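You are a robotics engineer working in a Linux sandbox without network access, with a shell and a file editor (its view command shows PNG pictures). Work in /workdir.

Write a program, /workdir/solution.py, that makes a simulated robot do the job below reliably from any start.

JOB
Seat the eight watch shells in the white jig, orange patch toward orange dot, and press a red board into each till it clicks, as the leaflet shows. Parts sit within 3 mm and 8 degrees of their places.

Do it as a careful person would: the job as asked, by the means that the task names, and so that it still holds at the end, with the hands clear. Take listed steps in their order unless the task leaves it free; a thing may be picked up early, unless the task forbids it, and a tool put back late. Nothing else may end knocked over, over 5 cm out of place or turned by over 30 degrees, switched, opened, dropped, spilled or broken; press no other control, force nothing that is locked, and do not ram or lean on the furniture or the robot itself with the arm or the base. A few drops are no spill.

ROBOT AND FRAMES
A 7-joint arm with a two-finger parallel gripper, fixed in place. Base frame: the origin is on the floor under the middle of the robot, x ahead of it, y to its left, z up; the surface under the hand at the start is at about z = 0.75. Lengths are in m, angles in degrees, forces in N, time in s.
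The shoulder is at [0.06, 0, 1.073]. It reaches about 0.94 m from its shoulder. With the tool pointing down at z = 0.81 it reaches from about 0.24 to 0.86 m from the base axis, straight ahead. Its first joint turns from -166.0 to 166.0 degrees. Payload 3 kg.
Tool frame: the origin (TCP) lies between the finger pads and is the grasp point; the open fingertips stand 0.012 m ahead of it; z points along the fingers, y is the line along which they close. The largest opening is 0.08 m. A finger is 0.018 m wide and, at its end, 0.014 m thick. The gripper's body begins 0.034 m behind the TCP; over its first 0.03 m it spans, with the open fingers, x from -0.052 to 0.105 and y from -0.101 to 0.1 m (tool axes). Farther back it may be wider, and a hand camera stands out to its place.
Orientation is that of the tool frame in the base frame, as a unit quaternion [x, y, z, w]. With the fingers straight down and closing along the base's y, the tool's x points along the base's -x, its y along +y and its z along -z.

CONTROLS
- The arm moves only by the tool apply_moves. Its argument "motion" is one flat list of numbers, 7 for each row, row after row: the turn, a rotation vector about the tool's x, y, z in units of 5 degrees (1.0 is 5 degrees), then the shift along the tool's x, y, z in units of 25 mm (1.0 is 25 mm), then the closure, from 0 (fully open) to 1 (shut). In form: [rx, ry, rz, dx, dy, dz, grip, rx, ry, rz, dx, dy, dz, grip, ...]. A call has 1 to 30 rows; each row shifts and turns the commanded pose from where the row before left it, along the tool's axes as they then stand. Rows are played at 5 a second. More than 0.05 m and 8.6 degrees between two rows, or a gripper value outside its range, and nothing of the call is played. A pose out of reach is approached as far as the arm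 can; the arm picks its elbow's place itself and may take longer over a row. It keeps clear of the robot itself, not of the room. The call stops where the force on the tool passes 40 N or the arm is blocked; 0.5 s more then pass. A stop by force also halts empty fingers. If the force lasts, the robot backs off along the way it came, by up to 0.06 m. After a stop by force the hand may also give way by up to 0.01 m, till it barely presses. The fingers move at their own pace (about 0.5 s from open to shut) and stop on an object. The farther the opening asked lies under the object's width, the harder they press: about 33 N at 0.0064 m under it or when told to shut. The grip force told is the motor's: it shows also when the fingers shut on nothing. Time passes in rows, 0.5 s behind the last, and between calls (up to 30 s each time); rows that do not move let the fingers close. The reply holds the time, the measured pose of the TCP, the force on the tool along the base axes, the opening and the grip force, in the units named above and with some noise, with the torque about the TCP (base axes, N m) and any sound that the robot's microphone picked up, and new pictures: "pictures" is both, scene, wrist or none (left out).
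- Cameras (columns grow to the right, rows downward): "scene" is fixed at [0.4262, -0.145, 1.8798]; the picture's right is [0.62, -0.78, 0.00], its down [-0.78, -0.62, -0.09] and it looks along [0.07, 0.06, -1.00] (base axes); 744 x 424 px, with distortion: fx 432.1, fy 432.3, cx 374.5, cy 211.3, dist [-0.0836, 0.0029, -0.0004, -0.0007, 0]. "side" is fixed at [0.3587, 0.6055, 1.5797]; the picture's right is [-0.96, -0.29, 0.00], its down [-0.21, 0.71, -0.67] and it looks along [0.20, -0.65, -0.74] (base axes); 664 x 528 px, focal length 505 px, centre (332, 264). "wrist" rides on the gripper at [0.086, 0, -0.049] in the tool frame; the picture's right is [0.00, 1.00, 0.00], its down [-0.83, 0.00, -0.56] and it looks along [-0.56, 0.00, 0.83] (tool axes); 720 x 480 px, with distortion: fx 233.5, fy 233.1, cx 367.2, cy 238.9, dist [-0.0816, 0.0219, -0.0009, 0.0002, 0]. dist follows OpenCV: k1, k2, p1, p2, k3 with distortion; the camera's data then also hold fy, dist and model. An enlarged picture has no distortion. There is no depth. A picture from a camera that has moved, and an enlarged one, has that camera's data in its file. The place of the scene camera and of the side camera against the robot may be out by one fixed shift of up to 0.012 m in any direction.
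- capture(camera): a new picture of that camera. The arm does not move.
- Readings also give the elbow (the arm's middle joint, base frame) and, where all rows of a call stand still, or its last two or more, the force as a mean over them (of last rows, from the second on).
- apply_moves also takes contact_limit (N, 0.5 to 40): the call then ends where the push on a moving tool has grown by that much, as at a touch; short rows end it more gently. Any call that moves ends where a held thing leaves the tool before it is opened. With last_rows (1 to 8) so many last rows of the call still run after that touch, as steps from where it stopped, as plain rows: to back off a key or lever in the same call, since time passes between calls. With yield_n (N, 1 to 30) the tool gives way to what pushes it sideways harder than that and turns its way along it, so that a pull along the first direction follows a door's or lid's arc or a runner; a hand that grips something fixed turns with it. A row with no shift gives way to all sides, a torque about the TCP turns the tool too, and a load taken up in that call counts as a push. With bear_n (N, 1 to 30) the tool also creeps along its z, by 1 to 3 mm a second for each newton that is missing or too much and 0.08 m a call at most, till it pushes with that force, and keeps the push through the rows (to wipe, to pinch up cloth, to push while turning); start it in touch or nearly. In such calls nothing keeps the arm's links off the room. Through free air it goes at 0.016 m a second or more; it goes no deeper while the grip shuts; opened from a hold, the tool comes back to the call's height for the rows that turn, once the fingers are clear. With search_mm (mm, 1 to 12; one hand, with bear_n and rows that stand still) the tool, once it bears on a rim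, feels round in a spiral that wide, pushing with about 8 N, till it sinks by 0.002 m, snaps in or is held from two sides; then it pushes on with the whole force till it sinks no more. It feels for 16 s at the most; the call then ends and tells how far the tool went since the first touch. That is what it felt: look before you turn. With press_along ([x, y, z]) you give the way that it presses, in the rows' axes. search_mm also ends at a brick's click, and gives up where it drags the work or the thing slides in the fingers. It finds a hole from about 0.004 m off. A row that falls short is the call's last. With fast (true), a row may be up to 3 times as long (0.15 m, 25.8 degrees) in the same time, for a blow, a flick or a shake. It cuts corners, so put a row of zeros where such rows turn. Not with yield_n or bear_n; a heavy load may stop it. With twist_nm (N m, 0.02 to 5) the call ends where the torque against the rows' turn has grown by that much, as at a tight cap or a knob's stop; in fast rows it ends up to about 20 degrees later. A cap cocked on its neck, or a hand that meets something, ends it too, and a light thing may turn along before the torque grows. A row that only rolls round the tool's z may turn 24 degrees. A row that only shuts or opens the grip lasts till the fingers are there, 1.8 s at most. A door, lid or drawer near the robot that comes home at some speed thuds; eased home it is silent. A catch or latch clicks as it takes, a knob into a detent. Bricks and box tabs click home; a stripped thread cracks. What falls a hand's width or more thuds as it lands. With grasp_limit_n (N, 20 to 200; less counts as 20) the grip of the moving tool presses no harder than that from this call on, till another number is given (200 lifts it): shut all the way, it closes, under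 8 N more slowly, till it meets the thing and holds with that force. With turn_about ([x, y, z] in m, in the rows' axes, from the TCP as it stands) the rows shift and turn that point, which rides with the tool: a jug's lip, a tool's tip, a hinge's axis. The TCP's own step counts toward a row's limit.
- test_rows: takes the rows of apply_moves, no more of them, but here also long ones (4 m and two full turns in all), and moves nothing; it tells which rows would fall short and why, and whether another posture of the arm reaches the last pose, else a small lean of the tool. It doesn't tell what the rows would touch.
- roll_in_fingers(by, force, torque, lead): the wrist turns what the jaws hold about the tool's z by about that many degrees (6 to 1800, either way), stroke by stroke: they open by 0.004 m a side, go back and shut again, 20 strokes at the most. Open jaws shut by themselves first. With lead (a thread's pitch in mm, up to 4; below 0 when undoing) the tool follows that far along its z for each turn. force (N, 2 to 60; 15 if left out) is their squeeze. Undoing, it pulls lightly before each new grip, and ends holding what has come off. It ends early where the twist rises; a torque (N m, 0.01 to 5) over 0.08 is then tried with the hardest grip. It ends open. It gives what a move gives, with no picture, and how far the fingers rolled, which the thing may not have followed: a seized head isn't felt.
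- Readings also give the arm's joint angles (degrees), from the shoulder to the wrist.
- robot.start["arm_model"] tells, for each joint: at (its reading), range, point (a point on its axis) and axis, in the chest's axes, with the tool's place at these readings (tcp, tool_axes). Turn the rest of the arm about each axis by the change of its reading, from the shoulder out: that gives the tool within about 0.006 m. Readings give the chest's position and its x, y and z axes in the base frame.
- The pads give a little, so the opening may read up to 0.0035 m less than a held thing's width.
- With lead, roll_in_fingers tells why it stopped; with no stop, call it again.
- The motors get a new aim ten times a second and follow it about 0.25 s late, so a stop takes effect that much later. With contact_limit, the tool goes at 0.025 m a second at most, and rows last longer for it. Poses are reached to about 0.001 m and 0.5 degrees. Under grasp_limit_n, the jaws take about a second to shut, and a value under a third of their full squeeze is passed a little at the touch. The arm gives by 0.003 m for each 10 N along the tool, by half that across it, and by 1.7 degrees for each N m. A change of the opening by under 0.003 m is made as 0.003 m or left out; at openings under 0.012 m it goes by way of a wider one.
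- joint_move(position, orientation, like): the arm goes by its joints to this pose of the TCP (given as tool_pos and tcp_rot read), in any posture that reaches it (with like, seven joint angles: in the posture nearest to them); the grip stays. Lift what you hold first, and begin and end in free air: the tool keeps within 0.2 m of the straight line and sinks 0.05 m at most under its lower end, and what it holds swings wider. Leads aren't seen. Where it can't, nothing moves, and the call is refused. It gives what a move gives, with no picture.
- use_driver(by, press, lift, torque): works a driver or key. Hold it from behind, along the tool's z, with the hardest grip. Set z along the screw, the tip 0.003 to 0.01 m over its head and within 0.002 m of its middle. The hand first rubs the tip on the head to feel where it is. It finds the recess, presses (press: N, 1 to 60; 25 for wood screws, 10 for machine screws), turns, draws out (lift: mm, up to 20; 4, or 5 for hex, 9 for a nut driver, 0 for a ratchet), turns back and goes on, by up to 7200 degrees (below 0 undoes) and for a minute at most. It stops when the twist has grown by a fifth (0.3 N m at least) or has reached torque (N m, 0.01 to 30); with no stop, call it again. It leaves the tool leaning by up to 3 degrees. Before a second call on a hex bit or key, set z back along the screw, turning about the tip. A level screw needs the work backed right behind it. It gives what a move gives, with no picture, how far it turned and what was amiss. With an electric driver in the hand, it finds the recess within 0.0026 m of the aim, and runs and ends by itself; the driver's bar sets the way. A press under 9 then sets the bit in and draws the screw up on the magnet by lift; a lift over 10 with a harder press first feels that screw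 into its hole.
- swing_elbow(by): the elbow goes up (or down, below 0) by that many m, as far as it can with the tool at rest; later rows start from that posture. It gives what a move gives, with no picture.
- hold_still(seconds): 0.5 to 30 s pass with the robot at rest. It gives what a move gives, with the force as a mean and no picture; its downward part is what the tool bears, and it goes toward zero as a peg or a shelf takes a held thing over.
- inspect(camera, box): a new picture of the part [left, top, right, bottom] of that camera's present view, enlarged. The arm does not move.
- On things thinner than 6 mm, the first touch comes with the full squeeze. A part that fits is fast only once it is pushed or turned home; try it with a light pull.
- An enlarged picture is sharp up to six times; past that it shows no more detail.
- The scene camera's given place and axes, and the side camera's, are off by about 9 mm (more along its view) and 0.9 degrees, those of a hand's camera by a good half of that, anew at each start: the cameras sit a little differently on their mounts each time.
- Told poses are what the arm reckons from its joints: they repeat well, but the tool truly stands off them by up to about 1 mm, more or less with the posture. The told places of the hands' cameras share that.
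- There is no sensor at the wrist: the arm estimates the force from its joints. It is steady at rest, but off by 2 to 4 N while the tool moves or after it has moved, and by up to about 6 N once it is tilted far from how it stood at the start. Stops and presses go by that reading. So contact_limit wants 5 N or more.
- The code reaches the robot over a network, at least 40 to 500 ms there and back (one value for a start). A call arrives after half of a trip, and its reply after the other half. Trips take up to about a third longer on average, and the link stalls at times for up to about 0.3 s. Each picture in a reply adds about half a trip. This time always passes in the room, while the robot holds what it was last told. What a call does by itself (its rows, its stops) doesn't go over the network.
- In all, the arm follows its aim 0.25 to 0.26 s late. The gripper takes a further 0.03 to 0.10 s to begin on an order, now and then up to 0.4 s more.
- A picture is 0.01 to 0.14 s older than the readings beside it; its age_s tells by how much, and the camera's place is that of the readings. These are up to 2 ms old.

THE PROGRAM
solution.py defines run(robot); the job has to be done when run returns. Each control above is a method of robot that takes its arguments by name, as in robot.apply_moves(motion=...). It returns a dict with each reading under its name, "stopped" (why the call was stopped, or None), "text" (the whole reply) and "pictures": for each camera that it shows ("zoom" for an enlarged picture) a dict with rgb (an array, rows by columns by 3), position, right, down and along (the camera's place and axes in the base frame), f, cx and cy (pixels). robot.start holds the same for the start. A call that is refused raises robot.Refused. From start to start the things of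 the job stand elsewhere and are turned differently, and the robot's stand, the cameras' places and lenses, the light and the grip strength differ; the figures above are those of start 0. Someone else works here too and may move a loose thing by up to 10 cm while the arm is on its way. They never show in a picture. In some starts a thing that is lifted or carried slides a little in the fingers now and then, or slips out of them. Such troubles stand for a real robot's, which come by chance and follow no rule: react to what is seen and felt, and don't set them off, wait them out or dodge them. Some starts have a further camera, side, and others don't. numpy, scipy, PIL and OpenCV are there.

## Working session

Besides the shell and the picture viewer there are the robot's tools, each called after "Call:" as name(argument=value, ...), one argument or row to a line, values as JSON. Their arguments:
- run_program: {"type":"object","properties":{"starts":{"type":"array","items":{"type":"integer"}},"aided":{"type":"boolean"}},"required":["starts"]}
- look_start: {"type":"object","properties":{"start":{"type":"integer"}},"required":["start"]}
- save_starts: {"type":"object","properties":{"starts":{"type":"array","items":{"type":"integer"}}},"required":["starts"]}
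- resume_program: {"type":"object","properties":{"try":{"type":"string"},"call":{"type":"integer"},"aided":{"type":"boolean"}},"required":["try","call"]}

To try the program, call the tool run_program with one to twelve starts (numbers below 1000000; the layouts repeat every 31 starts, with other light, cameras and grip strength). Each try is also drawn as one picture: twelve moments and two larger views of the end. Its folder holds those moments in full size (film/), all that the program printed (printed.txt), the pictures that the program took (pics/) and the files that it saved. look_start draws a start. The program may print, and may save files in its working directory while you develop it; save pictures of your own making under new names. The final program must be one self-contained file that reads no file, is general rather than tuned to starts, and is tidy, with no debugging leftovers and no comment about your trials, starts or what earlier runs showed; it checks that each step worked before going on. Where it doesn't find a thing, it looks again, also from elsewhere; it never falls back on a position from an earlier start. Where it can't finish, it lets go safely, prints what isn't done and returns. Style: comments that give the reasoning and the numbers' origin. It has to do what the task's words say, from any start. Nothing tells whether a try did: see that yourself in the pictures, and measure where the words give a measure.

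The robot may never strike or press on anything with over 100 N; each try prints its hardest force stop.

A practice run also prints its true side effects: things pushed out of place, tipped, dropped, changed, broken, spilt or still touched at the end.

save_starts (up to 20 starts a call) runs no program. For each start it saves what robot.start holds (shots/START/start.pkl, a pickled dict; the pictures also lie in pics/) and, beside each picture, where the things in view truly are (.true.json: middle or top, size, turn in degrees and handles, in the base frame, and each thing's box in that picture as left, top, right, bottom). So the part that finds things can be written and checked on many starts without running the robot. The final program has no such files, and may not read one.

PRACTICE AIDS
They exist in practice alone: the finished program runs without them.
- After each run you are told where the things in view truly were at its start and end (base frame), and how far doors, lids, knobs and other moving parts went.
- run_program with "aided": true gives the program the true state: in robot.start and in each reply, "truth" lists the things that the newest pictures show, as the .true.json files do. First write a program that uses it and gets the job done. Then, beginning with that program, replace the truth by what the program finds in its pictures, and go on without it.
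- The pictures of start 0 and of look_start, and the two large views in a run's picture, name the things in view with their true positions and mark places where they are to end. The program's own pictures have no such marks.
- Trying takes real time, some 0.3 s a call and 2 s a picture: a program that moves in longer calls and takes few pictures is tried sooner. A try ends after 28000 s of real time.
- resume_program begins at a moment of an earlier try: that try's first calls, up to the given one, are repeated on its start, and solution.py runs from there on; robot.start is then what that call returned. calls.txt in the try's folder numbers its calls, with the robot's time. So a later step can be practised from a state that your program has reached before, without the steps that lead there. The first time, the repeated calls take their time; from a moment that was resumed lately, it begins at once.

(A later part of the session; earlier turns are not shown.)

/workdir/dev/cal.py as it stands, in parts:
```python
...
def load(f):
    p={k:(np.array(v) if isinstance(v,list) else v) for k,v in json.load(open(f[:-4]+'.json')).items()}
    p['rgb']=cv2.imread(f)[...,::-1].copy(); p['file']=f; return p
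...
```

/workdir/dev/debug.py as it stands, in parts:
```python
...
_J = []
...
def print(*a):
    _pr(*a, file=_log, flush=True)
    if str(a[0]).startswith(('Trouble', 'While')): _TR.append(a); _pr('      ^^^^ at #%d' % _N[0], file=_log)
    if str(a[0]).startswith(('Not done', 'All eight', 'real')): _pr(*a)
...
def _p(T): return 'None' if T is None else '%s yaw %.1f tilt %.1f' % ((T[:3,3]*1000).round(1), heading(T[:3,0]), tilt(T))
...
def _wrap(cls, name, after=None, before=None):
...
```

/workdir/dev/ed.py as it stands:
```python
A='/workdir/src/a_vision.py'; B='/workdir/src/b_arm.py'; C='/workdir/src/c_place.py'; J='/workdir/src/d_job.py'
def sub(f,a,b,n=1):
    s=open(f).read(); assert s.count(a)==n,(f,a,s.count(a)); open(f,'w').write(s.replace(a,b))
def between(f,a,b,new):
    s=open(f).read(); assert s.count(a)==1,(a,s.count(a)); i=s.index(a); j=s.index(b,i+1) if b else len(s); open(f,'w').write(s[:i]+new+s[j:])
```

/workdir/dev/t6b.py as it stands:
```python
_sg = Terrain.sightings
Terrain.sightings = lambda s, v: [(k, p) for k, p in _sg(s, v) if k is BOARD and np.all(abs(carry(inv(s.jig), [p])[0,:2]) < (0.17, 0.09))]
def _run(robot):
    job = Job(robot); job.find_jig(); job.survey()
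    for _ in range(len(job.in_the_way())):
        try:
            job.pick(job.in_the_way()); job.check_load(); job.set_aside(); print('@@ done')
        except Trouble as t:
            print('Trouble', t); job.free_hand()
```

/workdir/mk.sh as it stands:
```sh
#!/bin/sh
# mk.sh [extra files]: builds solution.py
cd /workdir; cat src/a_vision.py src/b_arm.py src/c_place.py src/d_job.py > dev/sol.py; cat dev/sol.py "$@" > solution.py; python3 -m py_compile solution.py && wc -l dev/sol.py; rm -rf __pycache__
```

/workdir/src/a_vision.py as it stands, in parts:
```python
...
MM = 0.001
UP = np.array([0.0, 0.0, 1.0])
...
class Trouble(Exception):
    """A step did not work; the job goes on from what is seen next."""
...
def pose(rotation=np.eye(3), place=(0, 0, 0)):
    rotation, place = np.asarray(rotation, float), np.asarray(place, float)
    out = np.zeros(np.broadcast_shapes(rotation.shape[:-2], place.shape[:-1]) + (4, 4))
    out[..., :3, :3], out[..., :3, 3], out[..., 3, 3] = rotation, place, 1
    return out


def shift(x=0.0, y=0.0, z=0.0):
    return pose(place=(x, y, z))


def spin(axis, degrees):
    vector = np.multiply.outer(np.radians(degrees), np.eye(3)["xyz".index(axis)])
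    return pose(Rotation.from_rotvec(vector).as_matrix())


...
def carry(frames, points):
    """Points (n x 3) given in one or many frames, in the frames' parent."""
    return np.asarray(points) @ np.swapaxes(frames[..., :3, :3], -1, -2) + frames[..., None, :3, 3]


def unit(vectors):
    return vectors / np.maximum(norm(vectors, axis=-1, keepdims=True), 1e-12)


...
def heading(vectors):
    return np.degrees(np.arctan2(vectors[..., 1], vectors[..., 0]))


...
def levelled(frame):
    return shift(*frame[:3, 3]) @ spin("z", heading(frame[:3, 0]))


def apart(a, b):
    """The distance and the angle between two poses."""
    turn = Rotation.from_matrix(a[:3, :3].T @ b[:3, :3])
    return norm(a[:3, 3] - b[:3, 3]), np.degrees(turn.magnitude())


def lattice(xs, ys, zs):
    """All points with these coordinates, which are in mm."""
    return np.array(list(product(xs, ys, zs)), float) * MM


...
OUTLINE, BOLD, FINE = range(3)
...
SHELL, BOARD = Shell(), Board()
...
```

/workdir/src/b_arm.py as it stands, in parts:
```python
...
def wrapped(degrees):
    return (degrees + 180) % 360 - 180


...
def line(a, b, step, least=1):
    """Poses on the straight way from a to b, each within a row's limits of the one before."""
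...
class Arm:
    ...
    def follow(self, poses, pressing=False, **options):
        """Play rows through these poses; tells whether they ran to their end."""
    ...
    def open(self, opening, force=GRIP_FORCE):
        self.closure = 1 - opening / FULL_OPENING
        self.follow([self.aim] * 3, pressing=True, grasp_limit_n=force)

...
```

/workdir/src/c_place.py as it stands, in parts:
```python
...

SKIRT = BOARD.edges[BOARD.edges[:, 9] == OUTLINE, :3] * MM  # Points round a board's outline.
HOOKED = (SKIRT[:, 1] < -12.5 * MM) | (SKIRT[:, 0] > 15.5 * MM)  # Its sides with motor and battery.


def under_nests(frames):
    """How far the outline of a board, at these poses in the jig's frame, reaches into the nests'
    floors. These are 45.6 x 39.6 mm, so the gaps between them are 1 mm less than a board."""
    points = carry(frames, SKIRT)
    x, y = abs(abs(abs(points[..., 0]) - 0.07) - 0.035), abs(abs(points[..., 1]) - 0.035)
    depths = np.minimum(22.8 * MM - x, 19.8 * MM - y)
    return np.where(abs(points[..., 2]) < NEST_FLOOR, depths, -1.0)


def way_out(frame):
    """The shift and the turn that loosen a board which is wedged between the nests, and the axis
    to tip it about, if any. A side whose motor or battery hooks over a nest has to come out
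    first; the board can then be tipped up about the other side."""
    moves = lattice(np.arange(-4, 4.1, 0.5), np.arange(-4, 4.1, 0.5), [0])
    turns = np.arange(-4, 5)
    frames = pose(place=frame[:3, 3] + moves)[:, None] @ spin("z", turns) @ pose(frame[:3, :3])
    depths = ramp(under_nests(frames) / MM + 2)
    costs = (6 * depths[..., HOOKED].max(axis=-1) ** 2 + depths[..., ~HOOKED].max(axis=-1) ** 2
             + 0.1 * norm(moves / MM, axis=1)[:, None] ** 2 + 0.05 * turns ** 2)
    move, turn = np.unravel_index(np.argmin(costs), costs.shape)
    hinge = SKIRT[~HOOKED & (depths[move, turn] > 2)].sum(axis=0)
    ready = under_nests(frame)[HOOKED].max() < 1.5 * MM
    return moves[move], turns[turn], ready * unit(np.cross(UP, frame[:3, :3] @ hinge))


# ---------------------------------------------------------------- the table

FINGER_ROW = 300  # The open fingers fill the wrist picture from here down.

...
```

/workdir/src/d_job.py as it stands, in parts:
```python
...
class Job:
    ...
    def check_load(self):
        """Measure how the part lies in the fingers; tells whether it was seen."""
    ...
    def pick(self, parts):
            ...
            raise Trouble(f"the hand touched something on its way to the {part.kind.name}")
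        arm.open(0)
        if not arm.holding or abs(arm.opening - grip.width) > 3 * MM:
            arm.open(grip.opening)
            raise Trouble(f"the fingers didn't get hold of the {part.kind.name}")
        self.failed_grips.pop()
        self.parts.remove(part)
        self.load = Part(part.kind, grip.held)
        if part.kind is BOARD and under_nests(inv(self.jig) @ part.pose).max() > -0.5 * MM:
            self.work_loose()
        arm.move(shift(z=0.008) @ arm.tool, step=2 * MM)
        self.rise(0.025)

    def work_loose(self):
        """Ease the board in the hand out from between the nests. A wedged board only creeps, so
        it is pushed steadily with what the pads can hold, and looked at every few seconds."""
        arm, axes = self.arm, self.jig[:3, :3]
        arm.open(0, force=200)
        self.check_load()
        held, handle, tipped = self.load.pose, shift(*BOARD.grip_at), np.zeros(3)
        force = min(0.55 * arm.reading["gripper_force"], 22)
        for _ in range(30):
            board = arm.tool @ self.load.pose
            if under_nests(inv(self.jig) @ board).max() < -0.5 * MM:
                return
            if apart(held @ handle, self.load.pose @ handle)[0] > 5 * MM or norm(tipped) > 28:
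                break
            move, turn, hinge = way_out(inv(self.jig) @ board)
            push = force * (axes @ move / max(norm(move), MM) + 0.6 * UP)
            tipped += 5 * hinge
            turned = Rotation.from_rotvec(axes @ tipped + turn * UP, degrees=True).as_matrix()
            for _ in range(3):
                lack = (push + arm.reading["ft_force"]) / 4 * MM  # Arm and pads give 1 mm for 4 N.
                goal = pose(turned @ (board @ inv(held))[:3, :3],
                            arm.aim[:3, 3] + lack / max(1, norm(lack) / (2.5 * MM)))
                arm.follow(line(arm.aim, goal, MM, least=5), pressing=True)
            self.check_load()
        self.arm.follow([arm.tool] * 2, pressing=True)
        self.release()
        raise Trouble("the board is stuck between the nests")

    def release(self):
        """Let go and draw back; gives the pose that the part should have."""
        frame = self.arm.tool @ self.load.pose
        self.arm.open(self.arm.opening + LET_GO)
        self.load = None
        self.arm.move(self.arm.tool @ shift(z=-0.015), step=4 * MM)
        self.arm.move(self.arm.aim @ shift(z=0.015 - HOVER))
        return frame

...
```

Call:
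run_program(
  starts=[2,3,8,12],
  aided=true,
)

```text
start 2: the program ran to its end; ended at 146 s after 82 calls; force stops 0; side effects: none; picture: runs/017_start2/film.png
truly, at the start (base frame, m): bare watch shell middle [0.492, 0.37, 0.759], turned -68.0 degrees; bare watch shell middle [0.511, 0.299, 0.759], turned -75.0 degrees; bare watch shell middle [0.546, 0.384, 0.759], turned 94.0 degrees; bare watch shell middle [0.566, 0.313, 0.759], turned -77.0 degrees; bare watch shell middle [0.601, 0.399, 0.759], turned -86.0 degrees; bare watch shell middle [0.62, 0.328, 0.759], turned 109.0 degrees; bare watch shell middle [0.655, 0.413, 0.759], turned -77.0 degrees; bare watch shell middle [0.674, 0.342, 0.759], turned -65.0 degrees; red watch board middle [0.807, -0.421, 0.761], turned 76.0 degrees; red watch board middle [0.529, -0.073, 0.761], turned -155.0 degrees; red watch board middle [0.643, -0.136, 0.762], turned -37.0 degrees; red watch board middle [0.728, -0.165, 0.763], turned -32.0 degrees; red watch board middle [0.558, 0.033, 0.767], turned 30.0 degrees; red watch board middle [0.52, -0.235, 0.761], turned 53.0 degrees; red watch board middle [0.697, -0.328, 0.765], turned -21.0 degrees; red watch board middle [0.676, -0.008, 0.773], turned 157.0 degrees
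truly, at the end (base frame, m): bare watch shell middle [0.492, 0.37, 0.759], turned -68.0 degrees; bare watch shell middle [0.511, 0.299, 0.759], turned -75.0 degrees; bare watch shell middle [0.546, 0.384, 0.759], turned 94.0 degrees; bare watch shell middle [0.566, 0.313, 0.759], turned -77.0 degrees; bare watch shell middle [0.601, 0.399, 0.759], turned -86.0 degrees; bare watch shell middle [0.62, 0.328, 0.759], turned 109.0 degrees; bare watch shell middle [0.655, 0.413, 0.759], turned -77.0 degrees; bare watch shell middle [0.674, 0.342, 0.759], turned -65.0 degrees; red watch board middle [0.807, -0.421, 0.761], turned 76.0 degrees; red watch board middle [0.529, -0.073, 0.761], turned -155.0 degrees; red watch board middle [0.643, -0.136, 0.762], turned -37.0 degrees; red watch board middle [0.728, -0.165, 0.763], turned -32.0 degrees; red watch board middle [0.558, 0.033, 0.767], turned 30.0 degrees; red watch board middle [0.52, -0.235, 0.761], turned 53.0 degrees; red watch board middle [0.697, -0.328, 0.765], turned -21.0 degrees; red watch board middle [0.669, -0.009, 0.772], turned -178.0 degrees
real 111 cpu 7 troubles 1

start 3: the program ran to its end; ended at 134 s after 68 calls; force stops 0; side effects: none; picture: runs/017_start3/film.png
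truly, at the start (base frame, m): bare watch shell middle [0.206, 0.678, 0.759], turned -28.0 degrees; bare watch shell middle [0.266, 0.635, 0.759], turned -35.0 degrees; bare watch shell middle [0.238, 0.724, 0.759], turned 133.0 degrees; bare watch shell middle [0.298, 0.68, 0.759], turned -38.0 degrees; bare watch shell middle [0.271, 0.769, 0.759], turned -47.0 degrees; bare watch shell middle [0.331, 0.726, 0.759], turned 148.0 degrees; bare watch shell middle [0.304, 0.814, 0.759], turned -37.0 degrees; bare watch shell middle [0.364, 0.771, 0.759], turned -26.0 degrees; red watch board middle [0.604, 0.549, 0.761], turned 104.0 degrees; red watch board middle [0.714, 0.053, 0.762], turned -97.0 degrees; red watch board middle [0.91, 0.215, 0.773], turned -101.0 degrees; red watch board middle [0.626, 0.473, 0.774], turned 145.0 degrees; red watch board middle [0.593, 0.276, 0.761], turned -166.0 degrees; red watch board middle [0.665, 0.115, 0.762], turned 127.0 degrees; red watch board middle [0.629, 0.361, 0.773], turned -179.0 degrees; red watch board middle [0.794, 0.298, 0.765], turned 13.0 degrees
truly, at the end (base frame, m): bare watch shell middle [0.206, 0.678, 0.759], turned -28.0 degrees; bare watch shell middle [0.266, 0.635, 0.759], turned -35.0 degrees; bare watch shell middle [0.238, 0.724, 0.759], turned 133.0 degrees; bare watch shell middle [0.298, 0.68, 0.759], turned -38.0 degrees; bare watch shell middle [0.271, 0.769, 0.759], turned -47.0 degrees; bare watch shell middle [0.331, 0.726, 0.759], turned 148.0 degrees; bare watch shell middle [0.304, 0.814, 0.759], turned -37.0 degrees; bare watch shell middle [0.364, 0.771, 0.759], turned -26.0 degrees; red watch board middle [0.604, 0.549, 0.761], turned 104.0 degrees; red watch board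 middle [0.714, 0.053, 0.762], turned -97.0 degrees; red watch board middle [0.91, 0.215, 0.773], turned -101.0 degrees; red watch board middle [0.63, 0.476, 0.772], turned 137.0 degrees; red watch board middle [0.593, 0.276, 0.761], turned -166.0 degrees; red watch board middle [0.665, 0.115, 0.762], turned 127.0 degrees; red watch board middle [0.489, 0.327, 0.761], turned 45.0 degrees; red watch board middle [0.794, 0.298, 0.765], turned 13.0 degrees
real 89 cpu 4 troubles 1

start 8: the program ran to its end; ended at 136 s after 78 calls; force stops 0; side effects: none; picture: runs/017_start8/film.png
truly, at the start (base frame, m): bare watch shell middle [0.55, 0.358, 0.759], turned -81.0 degrees; bare watch shell middle [0.553, 0.284, 0.759], turned -88.0 degrees; bare watch shell middle [0.606, 0.36, 0.759], turned 81.0 degrees; bare watch shell middle [0.609, 0.286, 0.759], turned -90.0 degrees; bare watch shell middle [0.662, 0.362, 0.759], turned -99.0 degrees; bare watch shell middle [0.665, 0.288, 0.759], turned 96.0 degrees; bare watch shell middle [0.718, 0.364, 0.759], turned -89.0 degrees; bare watch shell middle [0.721, 0.29, 0.759], turned -78.0 degrees; red watch board middle [0.693, -0.094, 0.772], turned 7.0 degrees; red watch board middle [0.727, -0.163, 0.761], turned -106.0 degrees; red watch board middle [0.636, -0.02, 0.774], turned -4.0 degrees; red watch board middle [0.639, -0.25, 0.773], turned 154.0 degrees; red watch board middle [0.698, -0.406, 0.762], turned 105.0 degrees; red watch board middle [0.893, -0.271, 0.761], turned 153.0 degrees; red watch board middle [0.543, -0.135, 0.761], turned 38.0 degrees; red watch board middle [0.781, -0.035, 0.761], turned -91.0 degrees
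truly, at the end (base frame, m): bare watch shell middle [0.55, 0.358, 0.759], turned -81.0 degrees; bare watch shell middle [0.553, 0.284, 0.759], turned -88.0 degrees; bare watch shell middle [0.606, 0.36, 0.759], turned 81.0 degrees; bare watch shell middle [0.609, 0.286, 0.759], turned -90.0 degrees; bare watch shell middle [0.662, 0.362, 0.759], turned -99.0 degrees; bare watch shell middle [0.665, 0.288, 0.759], turned 96.0 degrees; bare watch shell middle [0.718, 0.364, 0.759], turned -89.0 degrees; bare watch shell middle [0.721, 0.29, 0.759], turned -78.0 degrees; red watch board middle [0.481, -0.319, 0.761], turned -45.0 degrees; red watch board middle [0.727, -0.163, 0.761], turned -106.0 degrees; red watch board middle [0.637, -0.023, 0.775], turned -1.0 degrees; red watch board middle [0.639, -0.25, 0.773], turned 154.0 degrees; red watch board middle [0.698, -0.406, 0.762], turned 105.0 degrees; red watch board middle [0.893, -0.271, 0.761], turned 153.0 degrees; red watch board middle [0.543, -0.135, 0.761], turned 38.0 degrees; red watch board middle [0.781, -0.035, 0.761], turned -91.0 degrees
real 98 cpu 6 troubles 1

start 12: the program ran to its end; ended at 124 s after 73 calls; force stops 0; side effects: none; picture: runs/017_start12/film.png
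truly, at the start (base frame, m): bare watch shell middle [0.454, 0.31, 0.759], turned -86.0 degrees; bare watch shell middle [0.449, 0.236, 0.759], turned -93.0 degrees; bare watch shell middle [0.51, 0.306, 0.759], turned 76.0 degrees; bare watch shell middle [0.505, 0.232, 0.759], turned -96.0 degrees; bare watch shell middle [0.566, 0.303, 0.759], turned -104.0 degrees; bare watch shell middle [0.561, 0.229, 0.759], turned 90.0 degrees; bare watch shell middle [0.622, 0.299, 0.759], turned -95.0 degrees; bare watch shell middle [0.617, 0.226, 0.759], turned -84.0 degrees; red watch board middle [0.482, -0.362, 0.761], turned -91.0 degrees; red watch board middle [0.586, -0.11, 0.773], turned -169.0 degrees; red watch board middle [0.45, -0.058, 0.761], turned -41.0 degrees; red watch board middle [0.739, -0.496, 0.761], turned 3.0 degrees; red watch board middle [0.639, -0.499, 0.762], turned -23.0 degrees; red watch board middle [0.854, -0.324, 0.761], turned -171.0 degrees; red watch board middle [0.828, -0.389, 0.761], turned 75.0 degrees; red watch board middle [0.696, -0.337, 0.773], turned 123.0 degrees
truly, at the end (base frame, m): bare watch shell middle [0.454, 0.31, 0.759], turned -86.0 degrees; bare watch shell middle [0.449, 0.236, 0.759], turned -93.0 degrees; bare watch shell middle [0.51, 0.306, 0.759], turned 76.0 degrees; bare watch shell middle [0.505, 0.232, 0.759], turned -96.0 degrees; bare watch shell middle [0.566, 0.303, 0.759], turned -104.0 degrees; bare watch shell middle [0.561, 0.229, 0.759], turned 90.0 degrees; bare watch shell middle [0.622, 0.299, 0.759], turned -95.0 degrees; bare watch shell middle [0.617, 0.226, 0.759], turned -84.0 degrees; red watch board middle [0.482, -0.362, 0.761], turned -91.0 degrees; red watch board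 middle [0.586, -0.109, 0.773], turned -173.0 degrees; red watch board middle [0.45, -0.058, 0.761], turned -41.0 degrees; red watch board middle [0.739, -0.496, 0.761], turned 3.0 degrees; red watch board middle [0.639, -0.499, 0.762], turned -23.0 degrees; red watch board middle [0.854, -0.324, 0.761], turned -171.0 degrees; red watch board middle [0.828, -0.389, 0.761], turned 75.0 degrees; red watch board middle [0.696, -0.337, 0.773], turned 123.0 degrees
real 92 cpu 4 troubles 1
```

```bash
cd /workdir && cat > dev/wl.sh <<'EOF'
r=$1; shift
for s in "$@"; do echo "== $s"; grep -E "@@|stopped=|Trouble" /workdir/runs/${r}_start$s/log.txt | cut -c1-170 | sed 's/^@@ //; s/.*check_load @@//; s/tilt [0-9.]* //; s/  */ /g'; done
EOF
sh dev/wl.sh 017 2 3 8 12
```

```text
== 2
91 [70.4 20.8 -0.1] yaw -113.2 n [ 3. -2.] hooked 2.2 other 4.2 F [ 2. 1. -2.] w 3.1 -> [ 1.5 -4. ] 4 [-0. 0.]
96 [69. 21.2 0.3] yaw -110.7 n [ 3. -1.5] hooked 3.1 other 2.5 F [ 4. -19. 9.] w 2.8 -> [ 3. -4.] 4 [-0. 0.]
102 [68.6 21.3 0. ] yaw -107.0 n [ 3.2 -1. ] hooked 3.3 other 1.7 F [ 10. -18. 13.] w 2.8 -> [ 3. -4.] 4 [-0. 0.]
107 [69.2 21.6 -0.6] yaw -103.2 n [ 3.3 -0.8] hooked 2.5 other 1.9 F [ 10. -17. 13.] w 2.8 -> [ 2.5 -4. ] 4 [-0. 0.]
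113 [69.1 21.4 -1. ] yaw -99.8 n [ 3.1 -0.6] hooked 2.2 other 1.3 F [ 9. -20. 14.] w 2.8 -> [ 2.5 -4. ] 4 [-0. 0.]
118 [69.4 21.2 -0.9] yaw -96.4 n [2.3 1.3] hooked 1.7 other 1.2 F [ 8. -18. 11.] w 2.8 -> [ 2.5 -2.5] 4 [-0. 0.]
123 [69.2 20.6 -0.9] yaw -92.8 n [2. 1.9] hooked 1.6 other 0.3 F [ 13. -17. 12.] w 2.8 -> [ 2.5 -0.5] 3 [-0. 0.]
129 [69.7 20.7 -1.5] yaw -89.3 n [1.9 1.5] hooked 1.1 other 0.5 F [18. -6. 11.] w 2.8 -> [2. 0.] -1 [-0.3 0.9]
134 [69.1 19. -0.8] yaw -90.6 n [2.1 2.7] hooked 1.5 other 0.7 F [21. -1. 13.] w 2.8 -> [3. 0.] 1 [-0. 0.]
139 [69. 18.2 -0.7] yaw -90.0 n [1.6 3. ] hooked 1.6 other 1.0 F [22. -0. 14.] w 3.1 -> [3. 0.] 0 [-0. 0.]
 143.3 #80 follow stopped=stopped in row 5: the held thing left the tool; the commanded pose is now the measured one heard=None F [0.1, 0.3, -0.2] at [0.6511, -0.0314,
Trouble the board slipped out of the fingers
== 3
84 [70. 61.7 -0. ] yaw -171.6 n [ 2.6 -4.4] hooked 2.4 other 1.7 F [ 2. -1. -1.] w 2.9 -> [4. 4.] 4 [0. 0.]
Trouble the board is stuck between the nests
done
== 8
84 [140.2 23.7 -0.5] yaw 96.5 n [-1. 0.2] hooked 1.6 other 2.1 F [-1. -2. 0.] w 2.7 -> [3.5 0. ] -1 [0. 0.]
89 [140.6 23.3 -0.7] yaw 95.2 n [-0.7 0.4] hooked 0.8 other 1.3 F [7. 1. 4.] w 2.7 -> [2.5 0. ] -2 [0. 0.]
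done
 UNSEEN
125 [ 67.7 -30.4 0.8] yaw 86.1 n [-5.7 -0. ] hooked -0.8 other 3.6 F [-1. 1. 0.] w 2.7 -> [0.5 1. ] 4 [-0.1 -1. ]
 UNSEEN
 135.0 #77 follow stopped=stopped in row 4: the held thing left the tool; the commanded pose is now the measured one heard=None F [-0.3, -0.3, -1.2] at [0.6607, -0.015
Trouble stopped in row 4: the held thing left the tool; the commanded pose is now the measured one
== 12
80 [ 68.9 -14.6 -0.4] yaw -79.6 n [3.1 1.4] hooked 1.6 other 2.1 F [-0. 6. -3.] w 2.6 -> [0. 4.] -4 [0. 0.]
85 [ 69. -14.7 -0.8] yaw -81.5 n [3.1 0.8] hooked 1.4 other 1.7 F [ 1. 14. 6.] w 2.7 -> [0.5 3. ] -4 [0.5 0.9]
90 [ 69. -14.5 -0.6] yaw -81.7 n [3.3 0.8] hooked 1.3 other 1.8 F [ 1. 14. 11.] w 2.9 -> [0.5 3. ] -4 [0.5 0.9]
95 [ 68.7 -14.7 -0.4] yaw -82.2 n [3.1 0.7] hooked 1.6 other 1.3 F [ 2. 15. 9.] w 3.0 -> [1. 0.] -4 [0. 0.]
101 [ 68.5 -14.7 -0.3] yaw -82.2 n [3.3 0.8] hooked 1.8 other 1.2 F [11. 1. 10.] w 3.0 -> [1. 4.] -4 [0. 0.]
106 [ 68.7 -14.6 -0.4] yaw -82.2 n [3.3 0.5] hooked 1.6 other 1.3 F [ 6. 15. 8.] w 3.0 -> [0.5 4. ] -3 [0. 0.]
111 [ 68.9 -14.6 -0.5] yaw -82.6 n [ 3. -0.2] hooked 1.5 other 1.4 F [ 3. 18. 9.] w 2.9 -> [0.5 4. ] -3 [0.5 0.8]
Trouble the board is stuck between the nests
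```

```bash
cd /workdir/dev && python3 - <<'EOF'
from ed import *
between(C,"SKIRT = ","\n\n# ---------------------------------------------------------------- the table",'''SKIRT = BOARD.edges[BOARD.edges[:, 9] == OUTLINE, :3] * MM  # Points round a board's outline.


def wedged(frames):
    """How far a board, at these poses in the jig's frame, reaches in under the nests' floors.
    These are 45.6 x 39.6 mm, so the gaps between them are 1.2 mm less than a board."""
    points = carry(frames, SKIRT)
    x, y = abs(abs(abs(points[..., 0]) - 0.07) - 0.035), abs(abs(points[..., 1]) - 0.035)
    return np.minimum(np.minimum(22.8 * MM - x, 19.8 * MM - y), 5 * (3 * MM - points[..., 2])).max(axis=-1)


def way_out(frame):
    """Which way to push a wedged board, by how much to turn it, and whether that frees it. If
    it has no room nearby, it is lined up with its gap and pushed toward its lower side, so
    that the higher one comes out."""
    moves = lattice(range(-8, 9), range(-8, 9), [0])
    turns = np.arange(-20, 21, 2)
    depths = wedged(pose(place=frame[:3, 3] + moves)[:, None] @ spin("z", turns) @ pose(frame[:3, :3]))
    lengths = np.hypot(norm(moves, axis=1)[:, None], 0.03 * np.radians(turns))
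    if depths.min() < -1.5 * MM:
        move, turn = np.unravel_index(np.argmin(lengths + (depths >= -1.5 * MM)), depths.shape)
        return unit(moves[move]), turns[turn], True
    turn = -wrapped(4 * heading(frame[:3, 0])) / 4
    lined_up = levelled(frame) @ spin("z", turn)
    across = max(np.eye(3)[:2], key=lambda axis: wedged(
        pose(place=np.outer((-5 * MM, 5 * MM), axis)) @ lined_up).sum())
    return across * np.sign(across @ frame[:3, 2]), turn, False
''')
between(J,"    def work_loose(self):","    def release(self):",'''    def work_loose(self):
        """Ease the board in the hand out from between the nests. A wedged board only creeps, so
        it is pushed steadily with what the pads can hold, and looked at every few seconds."""
        arm, axes = self.arm, self.jig[:3, :3]
        arm.open(0, force=200)
        self.check_load()
        held, handle, tipped = self.load.pose, shift(*BOARD.grip_at), 0
        force = min(0.6 * arm.reading["gripper_force"], 22)
        for _ in range(20):
            board = inv(self.jig) @ arm.tool @ self.load.pose
            if wedged(board) < -0.5 * MM:
                return
            if apart(held @ handle, self.load.pose @ handle)[0] > 6 * MM or tipped > 20:
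                break
            way, turn, slides_out = way_out(board)
            tipping = not slides_out and abs(turn) < 4
            tipped = tipped + 4 if tipping else 0
            push = force * axes @ (0.7 * way + 0.5 * UP if tipping else way)
            turned = Rotation.from_rotvec(tipped * np.cross(UP, way) + np.clip(turn, -4, 4) * UP, degrees=True)
            for _ in range(3):
                lack = (push + arm.reading["ft_force"]) / 4 * MM  # Arm and pads give 1 mm for 4 N.
                goal = pose(axes @ turned.as_matrix() @ (board @ inv(held))[:3, :3],
                            arm.aim[:3, 3] + lack / max(1, norm(lack) / (2.5 * MM)))
                arm.follow(line(arm.aim, goal, MM, least=5), pressing=True)
            self.check_load()
        self.arm.follow([arm.tool] * 2, pressing=True)
        self.release()
        raise Trouble("the board is stuck between the nests")

''')
sub(J,"under_nests(inv(self.jig) @ part.pose).max() > -0.5 * MM","wedged(inv(self.jig) @ part.pose) > -0.5 * MM")
EOF
cd .. && cat > dev/t6.py <<'EOF'
_wo = way_out
def way_out(L):
    r = _wo(L); j = _J[0]; arm = j.arm; R = j.jig[:3,:3]
    print('@@', '%.0f' % arm.reading['time_s'], _p(L), 'n', (L[:2,2]*57).round(1), 'deep %.1f' % (wedged(L)/MM), 'F', (-np.array(arm.reading['ft_force']) @ R).round(0), 'w %.1f' % (arm.opening*1000), 'h', ((j.load.pose @ shift(*BOARD.grip_at))[[0,2],3]*1000).round(1), '->', r[0][:2].round(1), round(r[1]), int(r[2]))
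    return r
_wrap(Job, 'check_load', lambda r, s: None if r else '@@ UNSEEN')
EOF
./mk.sh dev/debug.py dev/t6.py dev/t6b.py; sed -i 's/    for _ in range(len(job.in_the_way())):/    for _ in range(4):\n        if not job.in_the_way(): break/; s/job.free_hand()$/job.free_hand(); job.survey()/' dev/t6b.py; ./mk.sh dev/debug.py dev/t6.py dev/t6b.py
```

```text
1413 dev/sol.py
1413 dev/sol.py
```

Call:
run_program(
  starts=[2,3,8,12],
  aided=true,
)

```text
start 2: the program ran to its end; ended at 513 s after 303 calls; force stops 2, the hardest at 53 N; side effects: none; picture: runs/018_start2/film.png
truly, at the start (base frame, m): bare watch shell middle [0.492, 0.37, 0.759], turned -68.0 degrees; bare watch shell middle [0.511, 0.299, 0.759], turned -75.0 degrees; bare watch shell middle [0.546, 0.384, 0.759], turned 94.0 degrees; bare watch shell middle [0.566, 0.313, 0.759], turned -77.0 degrees; bare watch shell middle [0.601, 0.399, 0.759], turned -86.0 degrees; bare watch shell middle [0.62, 0.328, 0.759], turned 109.0 degrees; bare watch shell middle [0.655, 0.413, 0.759], turned -77.0 degrees; bare watch shell middle [0.674, 0.342, 0.759], turned -65.0 degrees; red watch board middle [0.807, -0.421, 0.761], turned 76.0 degrees; red watch board middle [0.529, -0.073, 0.761], turned -155.0 degrees; red watch board middle [0.643, -0.136, 0.762], turned -37.0 degrees; red watch board middle [0.728, -0.165, 0.763], turned -32.0 degrees; red watch board middle [0.558, 0.033, 0.767], turned 30.0 degrees; red watch board middle [0.52, -0.235, 0.761], turned 53.0 degrees; red watch board middle [0.697, -0.328, 0.765], turned -21.0 degrees; red watch board middle [0.676, -0.008, 0.773], turned 157.0 degrees
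truly, at the end (base frame, m): bare watch shell middle [0.492, 0.37, 0.759], turned -68.0 degrees; bare watch shell middle [0.511, 0.299, 0.759], turned -75.0 degrees; bare watch shell middle [0.546, 0.384, 0.759], turned 94.0 degrees; bare watch shell middle [0.566, 0.313, 0.759], turned -77.0 degrees; bare watch shell middle [0.601, 0.399, 0.759], turned -86.0 degrees; bare watch shell middle [0.62, 0.328, 0.759], turned 109.0 degrees; bare watch shell middle [0.655, 0.413, 0.759], turned -77.0 degrees; bare watch shell middle [0.674, 0.342, 0.759], turned -65.0 degrees; red watch board middle [0.807, -0.421, 0.761], turned 76.0 degrees; red watch board middle [0.529, -0.073, 0.761], turned -155.0 degrees; red watch board middle [0.643, -0.136, 0.762], turned -37.0 degrees; red watch board middle [0.728, -0.165, 0.763], turned -32.0 degrees; red watch board middle [0.558, 0.033, 0.767], turned 30.0 degrees; red watch board middle [0.52, -0.235, 0.761], turned 53.0 degrees; red watch board middle [0.697, -0.328, 0.765], turned -21.0 degrees; red watch board middle [0.5, -0.278, 0.761], turned -45.0 degrees
real 383 cpu 28 troubles 4

start 3: the program ran to its end; ended at 218 s after 116 calls; force stops 0; side effects: none; picture: runs/018_start3/film.png
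truly, at the start (base frame, m): bare watch shell middle [0.206, 0.678, 0.759], turned -28.0 degrees; bare watch shell middle [0.266, 0.635, 0.759], turned -35.0 degrees; bare watch shell middle [0.238, 0.724, 0.759], turned 133.0 degrees; bare watch shell middle [0.298, 0.68, 0.759], turned -38.0 degrees; bare watch shell middle [0.271, 0.769, 0.759], turned -47.0 degrees; bare watch shell middle [0.331, 0.726, 0.759], turned 148.0 degrees; bare watch shell middle [0.304, 0.814, 0.759], turned -37.0 degrees; bare watch shell middle [0.364, 0.771, 0.759], turned -26.0 degrees; red watch board middle [0.604, 0.549, 0.761], turned 104.0 degrees; red watch board middle [0.714, 0.053, 0.762], turned -97.0 degrees; red watch board middle [0.91, 0.215, 0.773], turned -101.0 degrees; red watch board middle [0.626, 0.473, 0.774], turned 145.0 degrees; red watch board middle [0.593, 0.276, 0.761], turned -166.0 degrees; red watch board middle [0.665, 0.115, 0.762], turned 127.0 degrees; red watch board middle [0.629, 0.361, 0.773], turned -179.0 degrees; red watch board middle [0.794, 0.298, 0.765], turned 13.0 degrees
truly, at the end (base frame, m): bare watch shell middle [0.206, 0.678, 0.759], turned -28.0 degrees; bare watch shell middle [0.266, 0.635, 0.759], turned -35.0 degrees; bare watch shell middle [0.238, 0.724, 0.759], turned 133.0 degrees; bare watch shell middle [0.298, 0.68, 0.759], turned -38.0 degrees; bare watch shell middle [0.271, 0.769, 0.759], turned -47.0 degrees; bare watch shell middle [0.331, 0.726, 0.759], turned 148.0 degrees; bare watch shell middle [0.304, 0.814, 0.759], turned -37.0 degrees; bare watch shell middle [0.364, 0.771, 0.759], turned -26.0 degrees; red watch board middle [0.604, 0.549, 0.761], turned 104.0 degrees; red watch board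 middle [0.714, 0.053, 0.762], turned -97.0 degrees; red watch board middle [0.91, 0.215, 0.773], turned -101.0 degrees; red watch board middle [0.459, 0.348, 0.761], turned 0.0 degrees; red watch board middle [0.593, 0.276, 0.761], turned -166.0 degrees; red watch board middle [0.665, 0.115, 0.762], turned 127.0 degrees; red watch board middle [0.518, 0.299, 0.761], turned 45.0 degrees; red watch board middle [0.794, 0.298, 0.765], turned 13.0 degrees
real 132 cpu 6 troubles 1

start 8: the program ran to its end; ended at 487 s after 311 calls; force stops 0; side effects: none; picture: runs/018_start8/film.png
truly, at the start (base frame, m): bare watch shell middle [0.55, 0.358, 0.759], turned -81.0 degrees; bare watch shell middle [0.553, 0.284, 0.759], turned -88.0 degrees; bare watch shell middle [0.606, 0.36, 0.759], turned 81.0 degrees; bare watch shell middle [0.609, 0.286, 0.759], turned -90.0 degrees; bare watch shell middle [0.662, 0.362, 0.759], turned -99.0 degrees; bare watch shell middle [0.665, 0.288, 0.759], turned 96.0 degrees; bare watch shell middle [0.718, 0.364, 0.759], turned -89.0 degrees; bare watch shell middle [0.721, 0.29, 0.759], turned -78.0 degrees; red watch board middle [0.693, -0.094, 0.772], turned 7.0 degrees; red watch board middle [0.727, -0.163, 0.761], turned -106.0 degrees; red watch board middle [0.636, -0.02, 0.774], turned -4.0 degrees; red watch board middle [0.639, -0.25, 0.773], turned 154.0 degrees; red watch board middle [0.698, -0.406, 0.762], turned 105.0 degrees; red watch board middle [0.893, -0.271, 0.761], turned 153.0 degrees; red watch board middle [0.543, -0.135, 0.761], turned 38.0 degrees; red watch board middle [0.781, -0.035, 0.761], turned -91.0 degrees
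truly, at the end (base frame, m): bare watch shell middle [0.55, 0.358, 0.759], turned -81.0 degrees; bare watch shell middle [0.553, 0.284, 0.759], turned -88.0 degrees; bare watch shell middle [0.606, 0.36, 0.759], turned 81.0 degrees; bare watch shell middle [0.609, 0.286, 0.759], turned -90.0 degrees; bare watch shell middle [0.662, 0.362, 0.759], turned -99.0 degrees; bare watch shell middle [0.665, 0.288, 0.759], turned 96.0 degrees; bare watch shell middle [0.718, 0.364, 0.759], turned -89.0 degrees; bare watch shell middle [0.721, 0.29, 0.759], turned -78.0 degrees; red watch board middle [0.481, -0.318, 0.761], turned -45.0 degrees; red watch board middle [0.727, -0.163, 0.761], turned -106.0 degrees; red watch board middle [0.637, -0.023, 0.775], turned 0.0 degrees; red watch board middle [0.639, -0.25, 0.773], turned 154.0 degrees; red watch board middle [0.698, -0.406, 0.762], turned 105.0 degrees; red watch board middle [0.893, -0.271, 0.761], turned 153.0 degrees; red watch board middle [0.543, -0.135, 0.761], turned 38.0 degrees; red watch board middle [0.781, -0.035, 0.761], turned -91.0 degrees
real 370 cpu 27 troubles 3

start 12: the program ran to its end; ended at 464 s after 272 calls; force stops 0; side effects: none; picture: runs/018_start12/film.png
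truly, at the start (base frame, m): bare watch shell middle [0.454, 0.31, 0.759], turned -86.0 degrees; bare watch shell middle [0.449, 0.236, 0.759], turned -93.0 degrees; bare watch shell middle [0.51, 0.306, 0.759], turned 76.0 degrees; bare watch shell middle [0.505, 0.232, 0.759], turned -96.0 degrees; bare watch shell middle [0.566, 0.303, 0.759], turned -104.0 degrees; bare watch shell middle [0.561, 0.229, 0.759], turned 90.0 degrees; bare watch shell middle [0.622, 0.299, 0.759], turned -95.0 degrees; bare watch shell middle [0.617, 0.226, 0.759], turned -84.0 degrees; red watch board middle [0.482, -0.362, 0.761], turned -91.0 degrees; red watch board middle [0.586, -0.11, 0.773], turned -169.0 degrees; red watch board middle [0.45, -0.058, 0.761], turned -41.0 degrees; red watch board middle [0.739, -0.496, 0.761], turned 3.0 degrees; red watch board middle [0.639, -0.499, 0.762], turned -23.0 degrees; red watch board middle [0.854, -0.324, 0.761], turned -171.0 degrees; red watch board middle [0.828, -0.389, 0.761], turned 75.0 degrees; red watch board middle [0.696, -0.337, 0.773], turned 123.0 degrees
truly, at the end (base frame, m): bare watch shell middle [0.454, 0.31, 0.759], turned -86.0 degrees; bare watch shell middle [0.449, 0.236, 0.759], turned -93.0 degrees; bare watch shell middle [0.51, 0.306, 0.759], turned 76.0 degrees; bare watch shell middle [0.505, 0.232, 0.759], turned -96.0 degrees; bare watch shell middle [0.566, 0.303, 0.759], turned -104.0 degrees; bare watch shell middle [0.561, 0.229, 0.759], turned 90.0 degrees; bare watch shell middle [0.622, 0.299, 0.759], turned -95.0 degrees; bare watch shell middle [0.617, 0.226, 0.759], turned -84.0 degrees; red watch board middle [0.482, -0.362, 0.761], turned -91.0 degrees; red watch board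 middle [0.584, -0.108, 0.773], turned 177.0 degrees; red watch board middle [0.45, -0.058, 0.761], turned -41.0 degrees; red watch board middle [0.739, -0.496, 0.761], turned 3.0 degrees; red watch board middle [0.639, -0.499, 0.762], turned -23.0 degrees; red watch board middle [0.854, -0.324, 0.761], turned -171.0 degrees; red watch board middle [0.828, -0.389, 0.761], turned 75.0 degrees; red watch board middle [0.696, -0.337, 0.773], turned 123.0 degrees
real 327 cpu 15 troubles 4
```

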